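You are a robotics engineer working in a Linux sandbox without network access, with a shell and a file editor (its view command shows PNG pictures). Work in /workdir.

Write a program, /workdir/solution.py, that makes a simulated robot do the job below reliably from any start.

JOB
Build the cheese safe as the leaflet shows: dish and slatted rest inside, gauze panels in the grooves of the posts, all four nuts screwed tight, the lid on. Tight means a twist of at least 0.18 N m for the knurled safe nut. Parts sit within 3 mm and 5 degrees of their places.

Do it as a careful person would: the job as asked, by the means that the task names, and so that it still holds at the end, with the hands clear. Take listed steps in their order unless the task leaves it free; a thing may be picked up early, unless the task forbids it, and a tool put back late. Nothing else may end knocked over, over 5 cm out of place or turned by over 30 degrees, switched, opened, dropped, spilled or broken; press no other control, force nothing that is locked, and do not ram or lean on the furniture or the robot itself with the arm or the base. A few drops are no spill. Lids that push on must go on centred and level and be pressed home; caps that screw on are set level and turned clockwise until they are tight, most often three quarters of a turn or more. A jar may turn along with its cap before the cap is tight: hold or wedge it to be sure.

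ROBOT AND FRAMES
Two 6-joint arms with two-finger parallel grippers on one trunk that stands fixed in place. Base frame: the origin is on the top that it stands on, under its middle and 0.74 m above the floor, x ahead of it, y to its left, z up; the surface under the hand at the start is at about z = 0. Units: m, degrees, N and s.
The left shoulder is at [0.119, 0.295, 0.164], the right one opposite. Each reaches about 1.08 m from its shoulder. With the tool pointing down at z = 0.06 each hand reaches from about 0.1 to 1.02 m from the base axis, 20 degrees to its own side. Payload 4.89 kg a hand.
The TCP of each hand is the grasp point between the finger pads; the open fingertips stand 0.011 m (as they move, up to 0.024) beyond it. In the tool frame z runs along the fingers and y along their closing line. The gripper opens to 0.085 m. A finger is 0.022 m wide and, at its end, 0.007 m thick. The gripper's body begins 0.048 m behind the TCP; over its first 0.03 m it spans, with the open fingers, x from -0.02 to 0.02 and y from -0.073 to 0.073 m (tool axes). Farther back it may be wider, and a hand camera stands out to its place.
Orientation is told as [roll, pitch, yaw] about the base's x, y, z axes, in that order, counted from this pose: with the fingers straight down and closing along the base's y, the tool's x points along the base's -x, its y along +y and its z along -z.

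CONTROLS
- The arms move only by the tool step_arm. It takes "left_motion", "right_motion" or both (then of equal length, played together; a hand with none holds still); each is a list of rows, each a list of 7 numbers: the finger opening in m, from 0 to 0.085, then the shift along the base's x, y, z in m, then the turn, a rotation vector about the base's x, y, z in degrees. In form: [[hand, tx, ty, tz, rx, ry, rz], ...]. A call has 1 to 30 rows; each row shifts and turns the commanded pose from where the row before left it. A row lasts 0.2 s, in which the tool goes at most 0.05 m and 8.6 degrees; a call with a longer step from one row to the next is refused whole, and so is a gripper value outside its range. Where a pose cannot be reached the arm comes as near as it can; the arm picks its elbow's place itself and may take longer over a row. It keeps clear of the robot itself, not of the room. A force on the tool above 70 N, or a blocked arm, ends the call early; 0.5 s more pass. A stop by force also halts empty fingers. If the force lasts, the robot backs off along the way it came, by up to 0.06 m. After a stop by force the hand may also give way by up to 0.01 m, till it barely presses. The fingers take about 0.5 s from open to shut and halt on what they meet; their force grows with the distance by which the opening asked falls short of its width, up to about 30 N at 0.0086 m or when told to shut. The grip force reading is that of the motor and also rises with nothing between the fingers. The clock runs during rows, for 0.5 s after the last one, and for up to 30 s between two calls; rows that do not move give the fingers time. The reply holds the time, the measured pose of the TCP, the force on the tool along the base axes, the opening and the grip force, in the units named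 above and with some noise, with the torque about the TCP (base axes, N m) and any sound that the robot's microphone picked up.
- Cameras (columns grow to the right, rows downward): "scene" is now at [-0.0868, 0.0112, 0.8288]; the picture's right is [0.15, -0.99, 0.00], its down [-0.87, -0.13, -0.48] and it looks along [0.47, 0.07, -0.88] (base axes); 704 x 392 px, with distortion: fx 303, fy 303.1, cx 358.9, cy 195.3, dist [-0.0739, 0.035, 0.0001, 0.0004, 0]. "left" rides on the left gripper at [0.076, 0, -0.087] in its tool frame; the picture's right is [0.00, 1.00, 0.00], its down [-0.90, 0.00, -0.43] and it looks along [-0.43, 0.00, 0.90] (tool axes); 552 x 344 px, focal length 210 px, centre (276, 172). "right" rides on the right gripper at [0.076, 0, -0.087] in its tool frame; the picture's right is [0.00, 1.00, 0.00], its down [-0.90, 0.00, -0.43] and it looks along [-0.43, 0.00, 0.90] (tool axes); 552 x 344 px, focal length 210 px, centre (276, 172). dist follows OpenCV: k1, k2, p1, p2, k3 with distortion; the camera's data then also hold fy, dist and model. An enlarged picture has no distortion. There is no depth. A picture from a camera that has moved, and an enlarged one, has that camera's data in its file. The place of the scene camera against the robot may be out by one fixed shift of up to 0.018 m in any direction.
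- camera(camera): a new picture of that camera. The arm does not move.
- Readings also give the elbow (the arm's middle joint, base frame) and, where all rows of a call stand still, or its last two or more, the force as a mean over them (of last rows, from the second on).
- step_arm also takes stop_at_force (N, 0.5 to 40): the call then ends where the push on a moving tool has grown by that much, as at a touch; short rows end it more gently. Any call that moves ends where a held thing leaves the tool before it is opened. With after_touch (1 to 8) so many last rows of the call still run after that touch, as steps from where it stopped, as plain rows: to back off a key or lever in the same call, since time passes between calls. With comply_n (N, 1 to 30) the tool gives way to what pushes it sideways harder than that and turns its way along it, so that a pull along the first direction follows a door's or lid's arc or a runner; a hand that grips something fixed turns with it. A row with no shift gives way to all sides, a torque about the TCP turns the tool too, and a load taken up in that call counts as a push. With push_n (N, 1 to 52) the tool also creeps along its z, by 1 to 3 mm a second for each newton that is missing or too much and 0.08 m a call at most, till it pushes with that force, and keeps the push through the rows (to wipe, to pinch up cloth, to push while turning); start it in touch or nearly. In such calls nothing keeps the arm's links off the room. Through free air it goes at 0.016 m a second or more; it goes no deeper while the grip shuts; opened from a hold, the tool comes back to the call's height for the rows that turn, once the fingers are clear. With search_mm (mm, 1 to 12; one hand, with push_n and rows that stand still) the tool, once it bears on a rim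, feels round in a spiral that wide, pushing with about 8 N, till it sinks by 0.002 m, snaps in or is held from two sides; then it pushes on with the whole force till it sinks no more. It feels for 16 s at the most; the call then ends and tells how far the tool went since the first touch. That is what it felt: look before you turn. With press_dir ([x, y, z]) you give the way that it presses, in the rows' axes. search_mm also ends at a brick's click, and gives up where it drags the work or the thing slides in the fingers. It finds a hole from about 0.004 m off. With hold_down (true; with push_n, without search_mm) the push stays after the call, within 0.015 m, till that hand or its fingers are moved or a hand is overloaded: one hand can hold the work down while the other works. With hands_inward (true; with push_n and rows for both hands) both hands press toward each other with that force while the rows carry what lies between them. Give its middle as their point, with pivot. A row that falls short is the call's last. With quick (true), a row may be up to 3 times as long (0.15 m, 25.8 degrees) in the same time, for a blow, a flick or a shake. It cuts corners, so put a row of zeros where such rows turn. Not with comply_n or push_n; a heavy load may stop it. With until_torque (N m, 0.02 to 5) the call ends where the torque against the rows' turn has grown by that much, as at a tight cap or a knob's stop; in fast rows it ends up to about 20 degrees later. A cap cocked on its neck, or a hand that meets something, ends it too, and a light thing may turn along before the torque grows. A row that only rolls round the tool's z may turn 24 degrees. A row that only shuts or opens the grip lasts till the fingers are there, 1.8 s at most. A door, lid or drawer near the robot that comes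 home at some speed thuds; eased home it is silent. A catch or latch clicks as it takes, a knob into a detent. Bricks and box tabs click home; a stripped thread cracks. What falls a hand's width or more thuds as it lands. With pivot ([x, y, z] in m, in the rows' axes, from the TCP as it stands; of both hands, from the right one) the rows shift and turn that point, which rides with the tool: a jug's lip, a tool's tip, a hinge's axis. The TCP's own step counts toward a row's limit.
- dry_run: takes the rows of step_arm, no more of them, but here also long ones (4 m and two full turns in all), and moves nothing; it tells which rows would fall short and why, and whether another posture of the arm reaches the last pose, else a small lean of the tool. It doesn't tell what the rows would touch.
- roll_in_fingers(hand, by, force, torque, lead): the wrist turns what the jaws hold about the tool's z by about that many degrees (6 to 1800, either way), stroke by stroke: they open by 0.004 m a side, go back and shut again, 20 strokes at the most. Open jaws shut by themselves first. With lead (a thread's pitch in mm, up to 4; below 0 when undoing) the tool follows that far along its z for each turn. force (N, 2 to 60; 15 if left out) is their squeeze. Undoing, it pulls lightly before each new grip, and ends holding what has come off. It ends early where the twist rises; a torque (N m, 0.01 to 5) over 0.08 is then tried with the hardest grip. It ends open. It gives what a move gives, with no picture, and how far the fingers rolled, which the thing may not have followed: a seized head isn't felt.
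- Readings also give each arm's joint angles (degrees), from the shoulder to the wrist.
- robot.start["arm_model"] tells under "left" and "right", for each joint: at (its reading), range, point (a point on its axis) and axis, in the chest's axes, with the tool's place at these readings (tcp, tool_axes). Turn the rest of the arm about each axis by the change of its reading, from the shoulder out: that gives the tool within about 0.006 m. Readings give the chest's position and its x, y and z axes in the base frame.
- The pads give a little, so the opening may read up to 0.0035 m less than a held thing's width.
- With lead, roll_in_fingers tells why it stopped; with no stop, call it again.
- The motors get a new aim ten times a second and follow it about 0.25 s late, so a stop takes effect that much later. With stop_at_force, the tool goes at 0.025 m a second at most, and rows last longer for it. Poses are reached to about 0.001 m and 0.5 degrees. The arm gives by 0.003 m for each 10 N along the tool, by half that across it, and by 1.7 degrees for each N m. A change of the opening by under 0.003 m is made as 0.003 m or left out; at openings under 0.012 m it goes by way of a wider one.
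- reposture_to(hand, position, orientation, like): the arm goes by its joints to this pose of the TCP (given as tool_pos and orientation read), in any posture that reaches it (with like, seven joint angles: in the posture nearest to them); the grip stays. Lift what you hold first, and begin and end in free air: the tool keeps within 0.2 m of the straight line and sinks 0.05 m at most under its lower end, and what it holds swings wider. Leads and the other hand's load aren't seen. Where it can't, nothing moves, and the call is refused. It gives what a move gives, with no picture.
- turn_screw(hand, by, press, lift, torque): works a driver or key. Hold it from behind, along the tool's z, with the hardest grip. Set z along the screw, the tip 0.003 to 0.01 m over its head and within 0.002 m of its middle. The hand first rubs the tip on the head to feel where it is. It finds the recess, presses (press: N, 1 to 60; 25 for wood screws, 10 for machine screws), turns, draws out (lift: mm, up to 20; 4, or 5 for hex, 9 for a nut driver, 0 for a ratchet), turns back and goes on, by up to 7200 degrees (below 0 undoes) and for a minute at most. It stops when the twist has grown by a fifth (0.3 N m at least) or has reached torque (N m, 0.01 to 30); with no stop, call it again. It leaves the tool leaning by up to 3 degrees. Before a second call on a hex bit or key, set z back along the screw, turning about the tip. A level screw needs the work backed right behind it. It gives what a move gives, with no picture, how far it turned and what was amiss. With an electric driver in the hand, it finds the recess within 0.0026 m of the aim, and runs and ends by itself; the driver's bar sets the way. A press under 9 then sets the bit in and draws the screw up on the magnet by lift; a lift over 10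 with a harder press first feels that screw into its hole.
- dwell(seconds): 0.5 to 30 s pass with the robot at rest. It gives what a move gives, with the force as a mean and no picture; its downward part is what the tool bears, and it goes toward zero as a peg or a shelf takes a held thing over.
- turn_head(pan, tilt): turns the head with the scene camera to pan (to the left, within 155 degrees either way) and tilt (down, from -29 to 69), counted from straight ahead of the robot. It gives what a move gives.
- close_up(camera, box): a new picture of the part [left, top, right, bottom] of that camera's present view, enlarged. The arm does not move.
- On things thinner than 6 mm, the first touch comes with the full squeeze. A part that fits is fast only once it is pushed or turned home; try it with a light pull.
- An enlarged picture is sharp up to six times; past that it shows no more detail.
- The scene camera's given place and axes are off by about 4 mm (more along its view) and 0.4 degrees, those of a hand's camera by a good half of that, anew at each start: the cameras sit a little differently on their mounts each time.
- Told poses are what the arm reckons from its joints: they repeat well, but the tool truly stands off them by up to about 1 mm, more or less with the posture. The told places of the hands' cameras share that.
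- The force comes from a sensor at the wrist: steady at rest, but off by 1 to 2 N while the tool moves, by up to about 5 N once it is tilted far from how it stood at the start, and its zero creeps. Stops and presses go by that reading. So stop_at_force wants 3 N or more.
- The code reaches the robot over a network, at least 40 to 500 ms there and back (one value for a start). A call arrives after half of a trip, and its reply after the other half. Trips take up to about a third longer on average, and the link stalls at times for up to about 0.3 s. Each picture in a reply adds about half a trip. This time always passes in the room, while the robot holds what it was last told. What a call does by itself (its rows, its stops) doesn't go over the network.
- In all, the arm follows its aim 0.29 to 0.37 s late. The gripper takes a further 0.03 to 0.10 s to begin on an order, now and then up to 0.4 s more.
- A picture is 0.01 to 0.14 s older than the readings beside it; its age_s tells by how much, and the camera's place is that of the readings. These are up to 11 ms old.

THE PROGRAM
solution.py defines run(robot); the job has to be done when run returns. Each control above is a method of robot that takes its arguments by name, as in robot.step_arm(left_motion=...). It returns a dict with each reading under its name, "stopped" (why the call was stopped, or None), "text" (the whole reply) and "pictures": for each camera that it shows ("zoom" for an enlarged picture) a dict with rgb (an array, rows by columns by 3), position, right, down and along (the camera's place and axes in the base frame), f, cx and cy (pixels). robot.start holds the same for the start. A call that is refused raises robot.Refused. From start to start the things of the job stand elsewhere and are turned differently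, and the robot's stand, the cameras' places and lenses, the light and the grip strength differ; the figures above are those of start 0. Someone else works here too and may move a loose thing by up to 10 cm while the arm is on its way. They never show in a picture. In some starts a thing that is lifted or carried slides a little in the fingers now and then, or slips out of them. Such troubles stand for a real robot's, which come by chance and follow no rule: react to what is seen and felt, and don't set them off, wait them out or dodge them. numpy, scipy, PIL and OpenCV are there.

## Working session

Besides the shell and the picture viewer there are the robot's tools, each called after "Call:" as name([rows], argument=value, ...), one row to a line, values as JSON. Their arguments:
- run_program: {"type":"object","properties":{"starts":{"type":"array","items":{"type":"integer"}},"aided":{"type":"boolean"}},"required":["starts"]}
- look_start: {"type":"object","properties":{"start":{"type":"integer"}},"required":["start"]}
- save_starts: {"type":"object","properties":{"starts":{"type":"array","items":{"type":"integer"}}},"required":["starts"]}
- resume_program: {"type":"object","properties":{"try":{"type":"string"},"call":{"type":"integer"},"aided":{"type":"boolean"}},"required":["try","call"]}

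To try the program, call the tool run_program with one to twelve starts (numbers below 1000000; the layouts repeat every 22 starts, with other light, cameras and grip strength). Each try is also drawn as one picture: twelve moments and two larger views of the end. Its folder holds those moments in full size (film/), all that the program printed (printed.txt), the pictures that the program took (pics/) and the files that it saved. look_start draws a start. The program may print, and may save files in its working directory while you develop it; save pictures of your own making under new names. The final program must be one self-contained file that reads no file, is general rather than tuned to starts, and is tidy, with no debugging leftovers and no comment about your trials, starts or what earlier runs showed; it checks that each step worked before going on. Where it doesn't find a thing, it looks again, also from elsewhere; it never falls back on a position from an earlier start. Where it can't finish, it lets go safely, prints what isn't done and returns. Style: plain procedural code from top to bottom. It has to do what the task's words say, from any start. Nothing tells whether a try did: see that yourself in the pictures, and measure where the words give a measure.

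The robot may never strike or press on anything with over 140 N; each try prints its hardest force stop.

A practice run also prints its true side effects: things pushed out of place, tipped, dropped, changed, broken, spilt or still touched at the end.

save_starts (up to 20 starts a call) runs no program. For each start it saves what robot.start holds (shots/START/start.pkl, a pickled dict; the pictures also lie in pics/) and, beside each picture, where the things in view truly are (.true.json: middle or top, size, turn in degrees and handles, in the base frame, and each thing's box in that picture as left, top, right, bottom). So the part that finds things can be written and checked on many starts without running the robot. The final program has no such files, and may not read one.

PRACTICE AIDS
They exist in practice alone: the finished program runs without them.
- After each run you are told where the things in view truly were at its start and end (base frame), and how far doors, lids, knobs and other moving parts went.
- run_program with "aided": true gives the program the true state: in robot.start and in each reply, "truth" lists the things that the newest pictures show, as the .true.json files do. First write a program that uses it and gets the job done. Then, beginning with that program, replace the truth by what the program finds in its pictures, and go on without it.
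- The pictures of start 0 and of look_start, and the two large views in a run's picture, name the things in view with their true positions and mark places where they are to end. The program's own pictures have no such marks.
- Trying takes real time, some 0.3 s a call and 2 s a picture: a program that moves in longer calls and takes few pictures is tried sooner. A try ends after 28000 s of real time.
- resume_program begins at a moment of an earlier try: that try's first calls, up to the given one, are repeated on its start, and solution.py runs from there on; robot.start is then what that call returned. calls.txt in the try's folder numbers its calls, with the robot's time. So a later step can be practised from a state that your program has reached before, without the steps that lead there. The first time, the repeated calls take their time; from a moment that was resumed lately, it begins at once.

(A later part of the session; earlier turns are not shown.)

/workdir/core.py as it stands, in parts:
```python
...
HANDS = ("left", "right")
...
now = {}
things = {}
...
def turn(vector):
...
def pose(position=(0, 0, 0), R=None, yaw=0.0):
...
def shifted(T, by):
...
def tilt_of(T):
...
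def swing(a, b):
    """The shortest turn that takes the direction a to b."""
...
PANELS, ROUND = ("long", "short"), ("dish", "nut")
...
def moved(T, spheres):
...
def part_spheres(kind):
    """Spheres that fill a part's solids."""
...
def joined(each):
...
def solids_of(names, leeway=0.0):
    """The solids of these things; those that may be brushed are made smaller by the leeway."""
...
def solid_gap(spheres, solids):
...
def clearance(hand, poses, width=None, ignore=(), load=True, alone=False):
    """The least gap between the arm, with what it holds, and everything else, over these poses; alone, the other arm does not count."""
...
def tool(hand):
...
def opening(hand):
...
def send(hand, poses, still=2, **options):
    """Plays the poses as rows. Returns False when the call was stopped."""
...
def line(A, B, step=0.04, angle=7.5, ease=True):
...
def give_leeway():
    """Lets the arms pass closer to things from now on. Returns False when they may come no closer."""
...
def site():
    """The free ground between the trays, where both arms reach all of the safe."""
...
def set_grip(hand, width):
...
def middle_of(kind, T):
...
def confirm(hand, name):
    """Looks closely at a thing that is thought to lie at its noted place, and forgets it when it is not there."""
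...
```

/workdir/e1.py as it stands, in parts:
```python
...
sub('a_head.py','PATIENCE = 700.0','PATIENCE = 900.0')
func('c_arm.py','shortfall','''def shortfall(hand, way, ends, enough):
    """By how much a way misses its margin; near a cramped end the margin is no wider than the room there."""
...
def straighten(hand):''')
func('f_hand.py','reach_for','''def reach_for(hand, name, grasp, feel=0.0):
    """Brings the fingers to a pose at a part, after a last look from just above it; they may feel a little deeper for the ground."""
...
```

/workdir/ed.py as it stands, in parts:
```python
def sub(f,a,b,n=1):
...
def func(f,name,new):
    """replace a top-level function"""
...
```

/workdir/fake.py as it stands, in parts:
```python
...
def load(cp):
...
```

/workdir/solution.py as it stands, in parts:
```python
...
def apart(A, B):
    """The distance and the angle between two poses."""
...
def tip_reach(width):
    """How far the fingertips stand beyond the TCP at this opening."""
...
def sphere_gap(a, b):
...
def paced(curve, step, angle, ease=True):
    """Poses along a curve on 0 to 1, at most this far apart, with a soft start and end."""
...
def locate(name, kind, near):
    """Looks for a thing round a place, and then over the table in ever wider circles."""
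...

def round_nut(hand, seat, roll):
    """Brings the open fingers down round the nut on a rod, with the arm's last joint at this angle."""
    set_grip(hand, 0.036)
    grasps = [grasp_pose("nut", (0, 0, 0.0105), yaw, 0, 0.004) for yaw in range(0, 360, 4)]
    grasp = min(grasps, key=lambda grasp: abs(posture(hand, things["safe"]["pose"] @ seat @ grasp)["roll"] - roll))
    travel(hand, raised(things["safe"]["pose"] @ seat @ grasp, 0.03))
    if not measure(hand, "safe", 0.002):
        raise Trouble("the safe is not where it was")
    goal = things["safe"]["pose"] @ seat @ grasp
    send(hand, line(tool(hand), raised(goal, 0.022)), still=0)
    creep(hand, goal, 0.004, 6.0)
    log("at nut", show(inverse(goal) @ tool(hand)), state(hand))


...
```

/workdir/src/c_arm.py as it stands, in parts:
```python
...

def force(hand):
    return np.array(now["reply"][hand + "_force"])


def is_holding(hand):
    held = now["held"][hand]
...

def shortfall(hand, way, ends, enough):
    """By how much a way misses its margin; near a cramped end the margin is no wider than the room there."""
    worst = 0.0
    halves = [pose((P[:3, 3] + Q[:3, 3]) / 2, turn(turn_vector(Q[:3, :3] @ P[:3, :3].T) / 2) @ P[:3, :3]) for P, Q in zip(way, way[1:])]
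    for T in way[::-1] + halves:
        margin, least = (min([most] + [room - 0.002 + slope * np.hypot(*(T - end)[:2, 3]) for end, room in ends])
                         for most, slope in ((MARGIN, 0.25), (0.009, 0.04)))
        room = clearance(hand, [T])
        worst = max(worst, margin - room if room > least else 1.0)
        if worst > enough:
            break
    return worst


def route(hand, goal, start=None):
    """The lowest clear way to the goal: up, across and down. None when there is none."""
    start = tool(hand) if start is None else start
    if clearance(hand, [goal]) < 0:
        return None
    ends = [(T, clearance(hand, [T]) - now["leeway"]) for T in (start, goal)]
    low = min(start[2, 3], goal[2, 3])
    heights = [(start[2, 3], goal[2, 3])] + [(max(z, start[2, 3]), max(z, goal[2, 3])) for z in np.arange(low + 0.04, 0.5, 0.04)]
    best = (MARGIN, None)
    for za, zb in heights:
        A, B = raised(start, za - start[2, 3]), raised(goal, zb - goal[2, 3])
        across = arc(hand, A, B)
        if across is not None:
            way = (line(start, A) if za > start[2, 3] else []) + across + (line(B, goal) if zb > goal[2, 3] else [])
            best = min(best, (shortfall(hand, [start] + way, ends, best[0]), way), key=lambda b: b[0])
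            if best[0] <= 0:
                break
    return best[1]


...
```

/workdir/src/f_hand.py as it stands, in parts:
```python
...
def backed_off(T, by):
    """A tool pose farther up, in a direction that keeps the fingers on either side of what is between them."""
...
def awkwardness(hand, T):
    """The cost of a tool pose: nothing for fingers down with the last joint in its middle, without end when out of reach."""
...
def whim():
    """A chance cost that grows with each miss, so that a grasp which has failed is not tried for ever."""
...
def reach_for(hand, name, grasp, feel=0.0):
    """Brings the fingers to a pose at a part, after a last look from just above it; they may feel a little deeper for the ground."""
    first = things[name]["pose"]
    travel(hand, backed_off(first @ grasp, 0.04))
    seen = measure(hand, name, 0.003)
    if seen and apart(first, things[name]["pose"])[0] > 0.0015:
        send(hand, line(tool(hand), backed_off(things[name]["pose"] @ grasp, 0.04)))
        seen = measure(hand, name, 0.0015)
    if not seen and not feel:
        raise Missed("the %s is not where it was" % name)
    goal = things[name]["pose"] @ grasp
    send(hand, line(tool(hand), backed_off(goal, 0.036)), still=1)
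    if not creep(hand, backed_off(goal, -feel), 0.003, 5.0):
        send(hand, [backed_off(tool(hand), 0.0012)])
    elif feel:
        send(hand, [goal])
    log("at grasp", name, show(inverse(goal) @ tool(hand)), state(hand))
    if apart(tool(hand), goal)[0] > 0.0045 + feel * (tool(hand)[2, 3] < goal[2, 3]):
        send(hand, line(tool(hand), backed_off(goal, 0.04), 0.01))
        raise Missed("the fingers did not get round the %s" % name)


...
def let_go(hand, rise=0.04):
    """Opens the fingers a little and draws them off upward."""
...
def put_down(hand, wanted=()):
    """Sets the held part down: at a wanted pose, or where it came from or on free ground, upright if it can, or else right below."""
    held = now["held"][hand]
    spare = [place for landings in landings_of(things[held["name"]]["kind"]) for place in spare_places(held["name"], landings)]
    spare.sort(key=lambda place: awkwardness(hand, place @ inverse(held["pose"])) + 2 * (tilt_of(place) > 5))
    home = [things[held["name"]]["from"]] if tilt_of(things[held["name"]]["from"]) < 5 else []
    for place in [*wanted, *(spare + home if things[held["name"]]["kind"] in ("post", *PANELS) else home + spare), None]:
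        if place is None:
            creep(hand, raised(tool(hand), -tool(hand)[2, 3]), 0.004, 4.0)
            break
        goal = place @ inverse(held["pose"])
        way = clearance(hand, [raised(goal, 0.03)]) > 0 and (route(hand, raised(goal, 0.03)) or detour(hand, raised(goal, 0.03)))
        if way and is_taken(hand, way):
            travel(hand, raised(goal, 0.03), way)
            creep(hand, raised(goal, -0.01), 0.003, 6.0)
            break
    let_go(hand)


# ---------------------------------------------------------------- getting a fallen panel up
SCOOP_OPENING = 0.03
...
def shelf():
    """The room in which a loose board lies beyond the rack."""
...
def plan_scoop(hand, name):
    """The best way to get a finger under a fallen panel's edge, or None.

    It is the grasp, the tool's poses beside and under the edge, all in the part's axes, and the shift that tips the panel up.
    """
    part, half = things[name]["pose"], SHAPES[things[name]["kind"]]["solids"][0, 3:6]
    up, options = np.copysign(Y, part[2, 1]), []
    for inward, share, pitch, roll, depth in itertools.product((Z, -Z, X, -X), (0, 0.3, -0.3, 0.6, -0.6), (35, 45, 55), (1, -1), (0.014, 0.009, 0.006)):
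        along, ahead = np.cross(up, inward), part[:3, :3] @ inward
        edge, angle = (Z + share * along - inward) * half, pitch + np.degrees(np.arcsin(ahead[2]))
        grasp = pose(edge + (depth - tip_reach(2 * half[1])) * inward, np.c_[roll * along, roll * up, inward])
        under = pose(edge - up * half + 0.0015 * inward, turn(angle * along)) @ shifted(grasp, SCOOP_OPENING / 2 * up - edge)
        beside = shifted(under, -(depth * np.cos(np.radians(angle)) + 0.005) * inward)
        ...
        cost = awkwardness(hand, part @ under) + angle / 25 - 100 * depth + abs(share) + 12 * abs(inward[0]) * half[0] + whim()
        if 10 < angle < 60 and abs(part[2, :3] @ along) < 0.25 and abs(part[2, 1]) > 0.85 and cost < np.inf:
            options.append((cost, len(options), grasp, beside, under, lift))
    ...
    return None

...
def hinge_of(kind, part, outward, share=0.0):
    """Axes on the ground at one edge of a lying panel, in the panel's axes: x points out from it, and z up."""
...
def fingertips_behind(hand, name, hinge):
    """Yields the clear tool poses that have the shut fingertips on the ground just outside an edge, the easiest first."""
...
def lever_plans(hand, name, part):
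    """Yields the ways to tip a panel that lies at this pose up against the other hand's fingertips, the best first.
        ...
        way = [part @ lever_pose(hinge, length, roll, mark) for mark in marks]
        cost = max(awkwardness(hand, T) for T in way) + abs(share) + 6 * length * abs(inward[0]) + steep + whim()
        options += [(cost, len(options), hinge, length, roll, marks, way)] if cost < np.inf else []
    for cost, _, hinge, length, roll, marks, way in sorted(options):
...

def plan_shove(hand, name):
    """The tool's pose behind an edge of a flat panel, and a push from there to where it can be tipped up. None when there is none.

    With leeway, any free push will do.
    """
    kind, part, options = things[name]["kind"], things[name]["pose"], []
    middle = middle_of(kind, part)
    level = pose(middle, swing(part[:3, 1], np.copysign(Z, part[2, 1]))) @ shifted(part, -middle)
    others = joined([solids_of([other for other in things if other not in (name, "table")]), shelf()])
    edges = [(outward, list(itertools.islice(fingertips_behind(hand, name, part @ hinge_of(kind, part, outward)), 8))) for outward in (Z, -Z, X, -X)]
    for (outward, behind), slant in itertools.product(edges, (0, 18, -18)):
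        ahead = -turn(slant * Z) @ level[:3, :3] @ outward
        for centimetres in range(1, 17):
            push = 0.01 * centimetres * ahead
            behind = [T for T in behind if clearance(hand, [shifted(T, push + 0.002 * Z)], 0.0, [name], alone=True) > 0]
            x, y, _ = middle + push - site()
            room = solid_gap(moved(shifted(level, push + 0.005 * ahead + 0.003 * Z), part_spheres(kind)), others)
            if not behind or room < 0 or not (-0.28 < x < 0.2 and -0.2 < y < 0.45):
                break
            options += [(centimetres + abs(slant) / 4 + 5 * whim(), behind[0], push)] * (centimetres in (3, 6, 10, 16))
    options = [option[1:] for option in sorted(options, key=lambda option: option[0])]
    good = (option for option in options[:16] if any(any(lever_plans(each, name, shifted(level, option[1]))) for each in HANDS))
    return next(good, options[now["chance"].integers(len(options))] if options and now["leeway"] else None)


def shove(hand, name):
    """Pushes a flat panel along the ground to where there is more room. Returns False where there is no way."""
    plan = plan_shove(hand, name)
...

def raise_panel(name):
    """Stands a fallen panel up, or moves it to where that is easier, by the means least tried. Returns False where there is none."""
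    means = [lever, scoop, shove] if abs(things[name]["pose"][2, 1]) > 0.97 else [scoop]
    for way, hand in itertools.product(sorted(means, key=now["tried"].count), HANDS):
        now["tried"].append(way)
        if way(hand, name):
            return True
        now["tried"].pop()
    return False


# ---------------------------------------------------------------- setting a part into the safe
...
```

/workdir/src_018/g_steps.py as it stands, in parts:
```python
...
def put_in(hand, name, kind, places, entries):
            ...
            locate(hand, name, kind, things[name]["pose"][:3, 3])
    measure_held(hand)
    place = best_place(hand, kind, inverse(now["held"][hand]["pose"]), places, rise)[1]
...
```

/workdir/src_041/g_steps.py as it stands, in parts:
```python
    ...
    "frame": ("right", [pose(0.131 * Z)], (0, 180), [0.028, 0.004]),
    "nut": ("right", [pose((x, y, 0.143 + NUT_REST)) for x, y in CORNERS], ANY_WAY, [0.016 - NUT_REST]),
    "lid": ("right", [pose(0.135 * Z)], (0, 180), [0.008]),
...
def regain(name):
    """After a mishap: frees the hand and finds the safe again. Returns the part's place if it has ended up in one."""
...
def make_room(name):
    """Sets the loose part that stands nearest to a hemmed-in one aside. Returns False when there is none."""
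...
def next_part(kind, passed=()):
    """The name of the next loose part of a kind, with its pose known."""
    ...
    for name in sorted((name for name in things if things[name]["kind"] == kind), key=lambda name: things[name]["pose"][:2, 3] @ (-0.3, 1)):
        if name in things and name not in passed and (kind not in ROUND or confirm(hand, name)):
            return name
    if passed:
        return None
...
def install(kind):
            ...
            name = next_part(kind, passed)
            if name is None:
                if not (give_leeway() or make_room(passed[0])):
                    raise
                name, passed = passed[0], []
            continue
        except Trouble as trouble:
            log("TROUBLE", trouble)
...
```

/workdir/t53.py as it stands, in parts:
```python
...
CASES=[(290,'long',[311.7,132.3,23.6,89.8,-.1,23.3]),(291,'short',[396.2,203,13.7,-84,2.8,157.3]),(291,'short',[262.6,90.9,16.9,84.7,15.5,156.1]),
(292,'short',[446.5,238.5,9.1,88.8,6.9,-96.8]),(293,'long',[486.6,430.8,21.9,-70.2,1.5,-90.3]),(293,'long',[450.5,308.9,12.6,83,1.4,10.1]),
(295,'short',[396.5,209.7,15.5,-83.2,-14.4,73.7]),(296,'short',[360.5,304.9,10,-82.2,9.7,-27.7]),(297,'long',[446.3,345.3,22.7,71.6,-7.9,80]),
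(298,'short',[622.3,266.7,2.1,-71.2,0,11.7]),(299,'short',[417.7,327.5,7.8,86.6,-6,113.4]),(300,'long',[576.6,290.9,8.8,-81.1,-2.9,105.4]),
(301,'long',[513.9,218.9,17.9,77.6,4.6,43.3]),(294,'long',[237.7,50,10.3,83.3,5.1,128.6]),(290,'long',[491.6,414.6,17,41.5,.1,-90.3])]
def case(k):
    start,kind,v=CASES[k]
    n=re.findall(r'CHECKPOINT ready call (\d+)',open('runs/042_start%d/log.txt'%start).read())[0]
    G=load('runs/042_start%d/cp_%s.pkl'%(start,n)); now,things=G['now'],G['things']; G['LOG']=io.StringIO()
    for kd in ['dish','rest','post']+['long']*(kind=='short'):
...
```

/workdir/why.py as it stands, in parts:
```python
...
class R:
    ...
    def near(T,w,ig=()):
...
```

```bash
cd /workdir; cp -r src src_042; cat > e2.py <<'E'
from ed import sub, func
sub('f_hand.py','''    elif feel:
        send(hand, [goal])
''','')
func('f_hand.py','let_go','''def let_go(hand, settle=False):
    """Opens the fingers a little and draws them off upward; a part that is to settle is first squared up with one more pinch."""
    wide = opening(hand) + 0.009
    del things[now["held"][hand]["name"]]["from"]
    now["held"][hand] = None
    for width in [wide, 0.0] * settle + [wide]:
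        set_grip(hand, width)
    send(hand, line(tool(hand), backed_off(tool(hand), 0.04), 0.012))
''')
sub('f_hand.py','''            break
    let_go(hand)
''','''            break
    let_go(hand, settle=things[held["name"]]["kind"] in PANELS)
''')
sub('f_hand.py','''        cost = max(awkwardness(hand, T) for T in way) + abs(share) + 6 * length * abs(inward[0]) + steep + whim()
''','''        unsteady = 40 * (part @ hinge)[2, 3] + 6 * abs((part @ hinge)[2, 1])
        cost = max(awkwardness(hand, T) for T in way) + abs(share) + 6 * length * abs(inward[0]) + unsteady + steep + whim()
''')
func('f_hand.py','plan_shove','''def plan_shove(hand, name):
    """The tool's pose behind an edge of a lying panel, and a push from there to where it can be tipped up. None when there is none.

    With leeway, any free push toward the open ground will do.
    """
    kind, part, options = things[name]["kind"], things[name]["pose"], []
    middle, spheres = middle_of(kind, part), part_spheres(kind)
    level = pose(middle, swing(part[:3, 1], np.copysign(Z, part[2, 1]))) @ shifted(part, -middle)
    others = joined([solids_of([other for other in things if other not in (name, "table")]), shelf()])
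    edges = [(outward, list(itertools.islice(fingertips_behind(hand, name, part @ hinge_of(kind, part, outward)), 8))) for outward in (Z, -Z, X, -X)]
    for (outward, behind), slant in itertools.product(edges, (0, 18, -18)):
        ahead = -turn(slant * Z) @ level[:3, :3] @ outward
        for centimetres in range(1, 17):
            push = 0.01 * centimetres * ahead
            behind = [T for T in behind if clearance(hand, [shifted(T, push + 0.002 * Z)], 0.0, [name], alone=True) > 0]
            x, y, _ = middle + push - site()
            room = max(solid_gap(moved(shifted(T, push + 0.005 * ahead + 0.003 * Z), spheres), others) for T in (part, level))
            if not behind or room < 0 or not (-0.28 < x < 0.2 and -0.2 < y < 0.45):
                break
            if centimetres in (3, 6, 10, 16):
                options.append((np.hypot(x + 0.21, y) + 0.003 * centimetres + 0.05 * now["chance"].random(), behind[0], push))
    options = [option[1:] for option in sorted(options, key=lambda option: option[0])]
    good = (option for option in options[:8] if any(any(lever_plans(each, name, shifted(level, option[1]))) for each in HANDS))
    return next(good, options[0] if options and now["leeway"] else None)
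''')
sub('f_hand.py','''    """Pushes a flat panel along the ground''','''    """Pushes a lying panel along the ground''')
func('f_hand.py','raise_panel','''def raise_panel(name):
    """Stands a fallen panel up, or moves it to where that is easier, by the means least tried. Returns False where there is none."""
    flatness = abs(things[name]["pose"][2, 1])
    means = [way for way, least in ((scoop, 0.85), (lever, 0.93), (shove, 0.85)) if flatness > least]
    for way, hand in itertools.product(sorted(means, key=now["tried"].count), HANDS):
        now["tried"].append(way)
        if way(hand, name):
            return True
        now["tried"].pop()
    return False
''')
sub('f_hand.py''',''' and abs(part[2, :3] @ along) < 0.25 and abs(part[2, 1]) > 0.85 and cost''',''' and abs(part[2, :3] @ along) < 0.25 and cost''')
sub('g_steps.py','''        if name in things and name not in passed and (kind not in ROUND or confirm(hand, name)):
            return name
''','''        if name in things and name not in passed and (kind not in ROUND and tilt_of(things[name]["pose"]) < 10 or confirm(hand, name)):
            return name
''')
sub('g_steps.py','''            if name is None:
                if not (give_leeway() or make_room(passed[0])):
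                    raise
                name, passed = passed[0], []
            continue
''','''            if name is not None:
                continue
            if not (give_leeway() or make_room(passed[0])):
                raise
            name, passed, place = passed[0], [], None
''')
E
python3 e2.py; sed -n '/^def next_part/,/^    raise Trouble("the %s could not be set in/p' src/g_steps.py; grep -n "let_go(" src/*.py
cat > t54.py <<'E'
from t53 import *
for k in map(int,sys.argv[1:]):
    G,name=case(k); globals().update({a:b for a,b in G.items() if a[:2]!='__'})
    kind=things[name]['kind']; t=time.time(); out=[]
    for lw in (0,0.004):
        now['leeway']=lw
        for h in HANDS:
            p=plan_shove(h,name)
            out.append((lw,h[0],p and np.round(p[1][:2],2).tolist()))
            if p: break
        if p: break
    print(k,CASES[k][:2],np.round(middle_of(kind,things[name]['pose'])-site(),3),out,'%.0f s'%(time.time()-t),flush=True)
E
./build.sh src/z_run.py; export OMP_NUM_THREADS=1; (timeout 100 python3 t54.py 2 4 6 8 10 12 > /tmp/a.txt 2>&1 &) ; timeout 100 python3 t54.py 1 3 7 9 13 > /tmp/b.txt 2>&1; sleep 3; cat /tmp/a.txt /tmp/b.txt | sort -n
```

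```text
def next_part(kind, passed=()):
    """The name of the next loose part of a kind, with its pose known."""
    hand = STEPS[kind][0]
    work_with(hand)
    for name in sorted((name for name in things if things[name]["kind"] == kind), key=lambda name: things[name]["pose"][:2, 3] @ (-0.3, 1)):
        if name in things and name not in passed and (kind not in ROUND and tilt_of(things[name]["pose"]) < 10 or confirm(hand, name)):
            return name
    if passed:
        return None
    name = "%s %d" % (kind, 10 + len(now["built"]))
    locate(name, kind, things["rack"]["pose"][:3, 3] + 0.23 * X if hand == "left" else things["tray"]["pose"][:3, 3] - 0.2 * X)
    return name


def install(kind):
    """Sets one part of a kind into the safe, starting anew from wherever it is when something goes wrong."""
    now.update(leeway=0.0, missed=0, tried=[], deadline=now["reply"]["clock"] + PATIENCE)
    name, passed = next_part(kind), []
    while in_time():
        try:
            place = set_in(name)
        except Stuck:
            log("STUCK", name, show(things[name]["pose"]))
            checkpoint("stuck " + name)
            passed.append(name)
            name = next_part(kind, passed)
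            if name is not None:
                continue
            if not (give_leeway() or make_room(passed[0])):
                raise
            name, passed, place = passed[0], [], None
        except Trouble as trouble:
            log("TROUBLE", trouble)
            checkpoint("trouble " + name)
            now["missed"] += isinstance(trouble, Missed)
            place = regain(name)
        if place is not None:
            build_in(name, screw_tight(now["working"], name, place) if kind == "nut" else place)
            checkpoint(name + " done")
            return
        find_again(name)
    raise Trouble("the %s could not be set in" % name)
src/f_hand.py:178:def let_go(hand, settle=False):
src/f_hand.py:222:    let_go(hand, settle=things[held["name"]]["kind"] in PANELS)
src/g_steps.py:167:            let_go(hand)
1 (291, 'short') [-0.035  0.152  0.019] [(0, 'l', None), (0, 'r', None), (0.004, 'l', [0.03, -0.0])] 5 s
2 (291, 'short') [-0.127  0.14   0.022] [(0, 'l', [-0.11, -0.12])] 2 s
3 (292, 'short') [-0.018  0.195  0.01 ] [(0, 'l', [0.03, -0.01])] 3 s
4 (293, 'long') [0.128 0.33  0.04 ] [(0, 'l', [-0.1, -0.03])] 4 s
6 (295, 'short') [-0.066  0.223  0.022] [(0, 'l', [-0.06, -0.0])] 2 s
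7 (296, 'short') [-0.023  0.201  0.017] [(0, 'l', [-0.03, 0.01])] 3 s
8 (297, 'long') [0.087 0.283 0.04 ] [(0, 'l', [-0.1, -0.01])] 2 s
9 (298, 'short') [0.202 0.216 0.02 ] [(0, 'l', None), (0, 'r', None), (0.004, 'l', None), (0.004, 'r', None)] 2 s
10 (299, 'short') [0.058 0.198 0.011] [(0, 'l', [-0.03, -0.0])] 1 s
12 (301, 'long') [0.141 0.229 0.03 ] [(0, 'l', [-0.09, 0.05])] 3 s
13 (294, 'long') [-0.13   0.036  0.017] [(0, 'l', [-0.05, 0.03])] 4 s
```

```bash
cd /workdir; cat > e3.py <<'E'
from ed import sub, func
sub('f_hand.py','-0.28 < x < 0.2 and','-0.28 < x < 0.26 and')
sub('g_steps.py','''            passed.append(name)
            name = next_part(kind, passed)
            if name is not None:
                continue
            if not (give_leeway() or make_room(passed[0])):
                raise
            name, passed, place = passed[0], [], None
''','''            passed = [other for other in passed if other in things] + [name]
            name = next_part(kind, passed)
            if name is None:
                if not (give_leeway() or make_room(passed[0])):
                    raise
                name, passed = next_part(kind), []
            continue
''')
E
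python3 e3.py; ./build.sh; cat > lint.py <<'E'
import ast,builtins,re
src=open('solution.py').read(); t=ast.parse(src)
top={}
for n in t.body:
    if isinstance(n,(ast.FunctionDef,ast.ClassDef)): top[n.name]=n
    elif isinstance(n,ast.Assign):
        for x in ast.walk(n):
            if isinstance(x,ast.Name) and isinstance(x.ctx,ast.Store): top.setdefault(x.id,n)
    elif isinstance(n,(ast.Import,ast.ImportFrom)):
        for a in n.names: top[a.asname or a.name]=n
loads={x.id for x in ast.walk(t) if isinstance(x,ast.Name) and isinstance(x.ctx,ast.Load)}
print('unused top',[k for k in top if k not in loads])
for f in t.body:
    if isinstance(f,ast.FunctionDef):
        st={x.id for x in ast.walk(f) if isinstance(x,ast.Name) and isinstance(x.ctx,ast.Store)}|{x.arg for x in ast.walk(f) if isinstance(x,ast.arg)}|{x.name for x in ast.walk(f) if isinstance(x,(ast.ExceptHandler,ast.FunctionDef)) and x.name and x is not f}
        ld={x.id for x in ast.walk(f) if isinstance(x,ast.Name) and isinstance(x.ctx,ast.Load)}
        u=st-ld-{'_'}; m=ld-st-set(top)-set(dir(builtins))
        if u or m: print(f.name,'unused',u,'undefined',m)
keys=re.findall(r'now(?:\[|\.get\()"([^"]+)"',src); print({k:keys.count(k) for k in set(keys)})
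print('lines',src.count('\n'),'longest',max(map(len,src.split('\n'))), 'over 140:',sum(len(l)>140 for l in src.split('\n')))
E
python3 lint.py; grep -n "log(\|keep_pics\|checkpoint\|# dev\|open(\|truth\|traceback\|\"weak\"\|\"hunt\"\|, _ = fit" solution.py; grep -n '"weak"\|"hunt"' src/*.py | cut -c1-160
```

```text
unused top ['_', 'force', 'run']
prepare unused {'trouble'} undefined set()
make_room unused {'trouble'} undefined set()
{'set aside': 2, 'mount': 6, 'tried': 3, 'table': 1, 'foot': 6, 'working': 12, 'missed': 2, 'deadline': 1, 'grip': 4, 'width': 3, 'built': 6, 'first seen': 2, 'leeway': 7, 'chance': 2, 'robot': 10, 'reply': 7, 'held': 21}
lines 2295 longest 161 over 140: 12
699:            "log": np.log(shot["rgb"].astype(np.float32) + 8), "blurred": {}}
1379:    base, _ = fits("safe", things["safe"]["pose"], pics, (0.003, 0.003, 0.002, 0.1, 0.1, 1.0), ["safe"], calibrate=True)
2113:            things[name]["pose"], _ = fit(name, things[name]["pose"], pics, (0.004,) * 3 + (0.3,) * 3, ignore=list(things))
src/d_see.py:247:    now["weak"] = "%.2f %.2f %d" % (found.mean(), weakest.real.min(), len(found))  # dev
src/d_see.py:446:    now["hunt"] = score[distinct(score, middles, 0.025, 3)] / len(pics)  # dev
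src/e_find.py:48:    log("   fit", kind, show(T), "share %.2f" % share, now.get("weak"), "colour %.2f" % colour, "zoom %.1f" % (pics[-1]["f"] / FOCAL))
src/e_find.py:131:    log("inspected", name, len(pics), show(T), "%.2f" % share, "hunt", now["hunt"].round(2))
```

```bash
cd /workdir; cat > e4.py <<'E'
from ed import sub, func
sub('c_arm.py','''def force(hand):
    return np.array(now["reply"][hand + "_force"])


''','')
sub('g_steps.py','''    except Trouble as trouble:
        log("TROUBLE", trouble)
        locate("safe"''','''    except Trouble:
        log("TROUBLE", traceback.format_exc())
        locate("safe"''')
sub('g_steps.py','''            except Trouble as trouble:
                log("TROUBLE", trouble)
                regain(other)''','''            except Trouble:
                log("TROUBLE", traceback.format_exc())
                regain(other)''')
E
python3 e4.py; ./build.sh; grep -n 'now.*"table"' solution.py | cut -c1-160; awk 'length>140 {print FILENAME": "FNR": "$0}' src/[a-z]_*.py | grep -v "log(" ; ./build.sh src/z_run.py; cp solution.py /tmp/dev.py
cat > t55.py <<'E'
from fake import *
import io, warnings
warnings.filterwarnings('ignore')
OLD=open('src_040/c_arm.py').read(); OLD=OLD[OLD.index('def shortfall'):OLD.index('def route')].replace('def shortfall','def old_shortfall')
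for arg in sys.argv[1:]:
    d='runs/%s_start%s'%tuple(arg.split(':')); t=time.time()
    n=re.findall(r'CHECKPOINT ready call (\d+)',open(d+'/log.txt').read())[0]
    G=load(d+'/cp_%s.pkl'%n); now,things=G['now'],G['things']; G['LOG']=io.StringIO(); exec(OLD,G)
    new_sf,route=G['shortfall'],G['route']; stats={'routes':0,'lost':0,'detours':0}
    def r(hand,goal,start=None):
        w=route(hand,goal,start); stats['routes']+=1
        if w is None:
            G['shortfall']=G['old_shortfall']; o=route(hand,goal,start); G['shortfall']=new_sf
            stats['lost']+=o is not None
        return w
    G['route']=r
    det=G['detour']
    def dd(h,g): stats['detours']+=1; return det(h,g)
    G['detour']=dd
    G['measure_held']=lambda h: None
    def lower(hand,place,entries): G['send'](hand,G['line'](G['tool'](hand),G['aim'](hand,place,0))); return True
    G['lower']=lower; G['sits_in']=lambda *a: True
    def st(hand,name,place): G['round_nut'](hand,G['raised'](place,-G['NUT_REST']),150); G['send'](hand,[G['raised'](G['tool'](hand),.025)]); return place
    G['screw_tight']=st
    def loc(name,kind,near): G['note'](name,kind,G['pose']((near[0],near[1],0)))
    G['locate']=loc; G['regain']=lambda name: None
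    for kind,(_,places,_,_) in G['STEPS'].items():
        for _ in places:
            try: G['install'](kind)
            except Exception as e: print(arg,kind,repr(e))
    log=G['LOG'].getvalue()
    print(arg,stats,'leeway',log.count('LEEWAY'),'trouble',log.count('TROUBLE'),'stuck',log.count('STUCK'),'%.0f s'%(time.time()-t),flush=True)
E
export OMP_NUM_THREADS=1 OPENBLAS_NUM_THREADS=1; (timeout 240 python3 t55.py 040:266 040:267 040:268 040:269 040:270 040:271 040:272 040:273 040:274 040:275 040:276 > /tmp/a.txt 2>&1 &) ; timeout 240 python3 t55.py 040:277 041:278 041:279 041:280 041:281 041:282 041:283 041:284 041:285 041:286 041:287 > /tmp/b.txt 2>&1; sleep 2; cat /tmp/a.txt /tmp/b.txt
```

```text
944:                now["table", pic["hand"]] = np.median(warm[warm[:, 0] > np.percentile(warm[:, 0], 55)], axis=0)
945:        pic["tints"] = tint - np.float32(now.get(("table", pic["hand"]), (5.0, 0.17, 0.22)))
src/e_find.py: 151:     for other in [n for n in things if things[n]["kind"] == kind and np.linalg.norm(middle_of(kind, things[n]["pose"]) - middle_of(kind, T)) < 0.015]:
src/e_find.py: 220:     rim = max(cv2.findContours(np.uint8(labels == max(heaps, key=lambda k: sizes[k, 4])), cv2.RETR_EXTERNAL, cv2.CHAIN_APPROX_NONE)[0], key=len)
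src/e_find.py: 269:     touch = max(touches, key=lambda T: min(clearance(hand, [raised(T, h) for h in (0.01, 0.08, 0.15)], 0.0), 0.012) - apart(T, tool(hand))[1] / 1e5)
src/f_hand.py: 246:     for inward, share, pitch, roll, depth in itertools.product((Z, -Z, X, -X), (0, 0.3, -0.3, 0.6, -0.6), (35, 45, 55), (1, -1), (0.014, 0.009, 0.006)):
src/f_hand.py: 299:     block = np.array(list(itertools.product(np.linspace(-0.011, 0.011, 9), np.linspace(-0.007, 0.007, 5), tip_reach(0) - np.arange(4) * 0.003)))
src/f_hand.py: 301:     for lean, side, yaw in [(0, 0, yaw) for yaw in range(0, 360, 90)] + list(itertools.product((15, 30, 45), (0, 45, -45, 80, -80), range(0, 360, 90))):
src/f_hand.py: 308:         if cost < np.inf and clearance(hand, [T], 0.0, [name], alone=True) > -0.0015 and clearance(hand, [backed_off(T, 0.04)], 0.0, [name], alone=True) > 0.004:
src/f_hand.py: 334:         if clearance(hand, way[:1], SCOOP_OPENING, [name], alone=True) < -0.001 or clearance(hand, way[2:] + above, SCOOP_OPENING, [name], alone=True) < 0.003:
src/f_hand.py: 340:             if solid_gap(spheres, tipped) > 0 and sphere_gap(spheres, mine[0]) > 0.024 and all(sphere_gap(spheres, arm) > 0.01 for arm in mine[:0:-1]):
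src/f_hand.py: 341:                 stroke = [T for a, b in zip(marks, marks[1:]) for T in paced(lambda t: lever_pose(hinge, length, roll, a + t * (b - a)), 0.004, 4.0, False)]
src/f_hand.py: 396:     edges = [(outward, list(itertools.islice(fingertips_behind(hand, name, part @ hinge_of(kind, part, outward)), 8))) for outward in (Z, -Z, X, -X)]
src/f_hand.py: 558:     second = [held_at(-0.0017, 0.005 + 0.001 * t, tilt * (1 - t), 0, aside + 0.002 * sway) for t, sway in zip(np.linspace(0.05, 0.85, 24), sways)]
040:266 {'routes': 53, 'lost': 0, 'detours': 0} leeway 0 trouble 0 stuck 0 33 s
040:267 {'routes': 54, 'lost': 0, 'detours': 0} leeway 0 trouble 0 stuck 0 37 s
040:268 {'routes': 53, 'lost': 0, 'detours': 0} leeway 0 trouble 0 stuck 0 34 s
040:269 {'routes': 59, 'lost': 0, 'detours': 0} leeway 0 trouble 0 stuck 0 47 s
040:270 {'routes': 57, 'lost': 0, 'detours': 0} leeway 0 trouble 0 stuck 0 51 s
040:271 {'routes': 53, 'lost': 0, 'detours': 0} leeway 0 trouble 0 stuck 0 38 s
040:277 {'routes': 53, 'lost': 0, 'detours': 0} leeway 0 trouble 0 stuck 0 32 s
041:278 {'routes': 53, 'lost': 0, 'detours': 0} leeway 0 trouble 0 stuck 0 30 s
041:279 {'routes': 136, 'lost': 0, 'detours': 0} leeway 0 trouble 0 stuck 0 100 s
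```

```bash
cd /workdir; ./build.sh; cp solution.py /tmp/before.py; cat > e5.py <<'E'
from ed import sub
sub('e_find.py','''    for other in [n for n in things if things[n]["kind"] == kind and np.linalg.norm(''','''    for other in [n for n in things if things[n]["kind"] == kind
                  and np.linalg.norm(''')
sub('e_find.py','''sizes[k, 4])), cv2.RETR_EXTERNAL,''','''sizes[k, 4])),
                               cv2.RETR_EXTERNAL,''')
sub('e_find.py','''0.0), 0.012) - apart(T, tool(hand))''','''0.0), 0.012)
                - apart(T, tool(hand))''')
sub('f_hand.py','''(0, 0.3, -0.3, 0.6, -0.6), (35, 45, 55),''','''(0, 0.3, -0.3, 0.6, -0.6),
                                                               (35, 45, 55),''')
sub('f_hand.py','''np.linspace(-0.007, 0.007, 5), tip_reach(0)''','''np.linspace(-0.007, 0.007, 5),
                                            tip_reach(0)''')
sub('f_hand.py','''    for lean, side, yaw in [(0, 0, yaw) for yaw in range(0, 360, 90)] + list(itertools.product((15, 30, 45), (0, 45, -45, 80, -80), range(0, 360, 90))):''',
'''    for lean, side, yaw in ([(0, 0, yaw) for yaw in range(0, 360, 90)]
                            + list(itertools.product((15, 30, 45), (0, 45, -45, 80, -80), range(0, 360, 90)))):''')
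sub('f_hand.py','''        if cost < np.inf and clearance(hand, [T], 0.0, [name], alone=True) > -0.0015 and clearance(hand, [backed_off(T, 0.04)], 0.0, [name], alone=True) > 0.004:''',
'''        if (cost < np.inf and clearance(hand, [T], 0.0, [name], alone=True) > -0.0015
                and clearance(hand, [backed_off(T, 0.04)], 0.0, [name], alone=True) > 0.004):''')
sub('f_hand.py','''        if clearance(hand, way[:1], SCOOP_OPENING, [name], alone=True) < -0.001 or clearance(hand, way[2:] + above, SCOOP_OPENING, [name], alone=True) < 0.003:''',
'''        if (clearance(hand, way[:1], SCOOP_OPENING, [name], alone=True) < -0.001
                or clearance(hand, way[2:] + above, SCOOP_OPENING, [name], alone=True) < 0.003):''')
sub('f_hand.py','''            if solid_gap(spheres, tipped) > 0 and sphere_gap(spheres, mine[0]) > 0.024 and all(sphere_gap(spheres, arm) > 0.01 for arm in mine[:0:-1]):''',
'''            if (solid_gap(spheres, tipped) > 0 and sphere_gap(spheres, mine[0]) > 0.024
                    and all(sphere_gap(spheres, arm) > 0.01 for arm in mine[:0:-1])):''')
sub('f_hand.py','''zip(marks, marks[1:]) for T in paced(''','''zip(marks, marks[1:])
                          for T in paced(''')
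sub('f_hand.py','''outward)), 8))) for outward in''','''outward)), 8)))
             for outward in''')
sub('f_hand.py','''aside + 0.002 * sway) for t, sway in''','''aside + 0.002 * sway)
              for t, sway in''')
E
python3 e5.py; ./build.sh; python3 -c "
import ast; print(ast.dump(ast.parse(open('/tmp/before.py').read()))==ast.dump(ast.parse(open('solution.py').read())))"; python3 lint.py; grep -n "^\s*#\|  # " solution.py | cut -c1-150 | head -60; tail -32 solution.py
cat > t56.py <<'E'
from t53 import *
G,name=case(6); globals().update({a:b for a,b in G.items() if a[:2]!='__'})
T0=things[name]['pose']
for k in range(3):
    things[name]['pose']=T0; now['tried']=[[],[scoop],[scoop,lever]][k]
    print(raise_panel(name),[f.__name__ for f in now['tried']],np.round(middle_of('short',things[name]['pose']),3),round(tilt_of(things[name]['pose'])),now['held'],now['working'],round(now['reply']['clock']))
E
sed -i "s/; G\['LOG'\]=io.StringIO()//" t53.py; timeout 60 python3 t56.py
```

```text
True
unused top ['_', 'run']
{'chance': 2, 'built': 6, 'width': 3, 'held': 21, 'set aside': 2, 'foot': 6, 'first seen': 2, 'grip': 4, 'table': 1, 'missed': 2, 'robot': 10, 'deadline': 1, 'leeway': 7, 'tried': 3, 'working': 12, 'reply': 6, 'mount': 6}
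lines 2303 longest 140 over 140: 0
20:PATIENCE = 900.0  # seconds for one part
22:# The state of the job: the robot, its last readings, and the things as they were last seen.
43:# ---------------------------------------------------------------- poses
111:# ---------------------------------------------------------------- the parts of the kit
112:# A part's origin is the middle of its underside. Its solids are boxes and upright cylinders; its
113:# edges are what the cameras fit: straight lines, level rings, and the outlines of round barrels.
272:# The parts that are the same when they are turned over, and that turn.
277:# How the panels and posts stand in their rack.
291:# ---------------------------------------------------------------- the arms' shape and clearance
437:# ---------------------------------------------------------------- moving
662:# ---------------------------------------------------------------- pictures
667:# Colours as log brightness, log red over green and log green over blue, counted from the table's: middle and spread.
798:# ---------------------------------------------------------------- fitting a part's edges
932:# ---------------------------------------------------------------- finding a part on the table
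1022:# ---------------------------------------------------------------- finding a part that may lie any way up
1116:# ---------------------------------------------------------------- looking
1121:# For each kind: the height that it usually stands at, how far it may then lean, and the turns that look different.
1394:# ---------------------------------------------------------------- choosing a grasp
1399:# For each kind: points between the pads, the usual one first, how far the fingertips go beyond them, the part's width
1400:# there, the opening for the approach, and the hand's possible turns about the part.
1502:# ---------------------------------------------------------------- taking and setting down
1612:# ---------------------------------------------------------------- getting a fallen panel up
1616:# The marks of the strokes that tip a panel up: its tilt, the fingers' pitch, and how far the fingertip is past its edge.
1833:# ---------------------------------------------------------------- setting a part into the safe
2033:# ---------------------------------------------------------------- getting ready
2132:# ---------------------------------------------------------------- the steps of the leaflet
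2134:# For each kind, in the leaflet's order: the hand that sets it in, its places in the safe, its turns that are all
2135:# the same there, and the heights over its place at which it enters something.
        if place is not None:
            build_in(name, screw_tight(now["working"], name, place) if kind == "nut" else place)
            return
        find_again(name)
    raise Trouble("the %s could not be set in" % name)


def finish():
    """Puts back what is still held and takes both hands clear."""
    for hand in sorted(HANDS, key=lambda hand: hand != now["working"]):
        try:
            if now["held"][hand]:
                lift_clear(hand)
                put_down(hand)
            if "rack" in things:
                park(hand)
        except (Trouble, now["robot"].Refused) as trouble:
            print("The %s hand could not be cleared: %s." % (hand, trouble))


def run(robot):
    begin(robot)
    to_do = [kind for kind, (_, places, _, _) in STEPS.items() for _ in places]
    try:
        get_ready()
        while to_do:
            install(to_do[0])
            to_do.pop(0)
        print("The cheese safe is built.")
    except (Trouble, robot.Refused) as trouble:
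        print("Stopped because %s. Not yet in place: %s." % (trouble, ", ".join(to_do)))
    finish()
True ['scoop'] [0.18  0.101 0.045] 90 {'left': None, 'right': None} left 155
True ['scoop', 'lever'] [0.18  0.101 0.045] 90 {'left': None, 'right': None} right 225
True ['scoop', 'lever', 'shove'] [0.328 0.198 0.022] 83 {'left': None, 'right': None} left 240
```

```bash
cd /workdir && wc -l solution.py && python3 -m py_compile solution.py && python3 lint.py 2>&1 | tail -5; cp solution.py solution_final_candidate.py; md5sum solution.py
```

```text
2303 solution.py
unused top ['_', 'run']
{'first seen': 2, 'tried': 3, 'set aside': 2, 'working': 12, 'held': 21, 'leeway': 7, 'built': 6, 'grip': 4, 'mount': 6, 'missed': 2, 'reply': 6, 'robot': 10, 'deadline': 1, 'foot': 6, 'width': 3, 'chance': 2, 'table': 1}
lines 2303 longest 140 over 140: 0
656319300dc205b4a02698603fbb324d  solution.py
```

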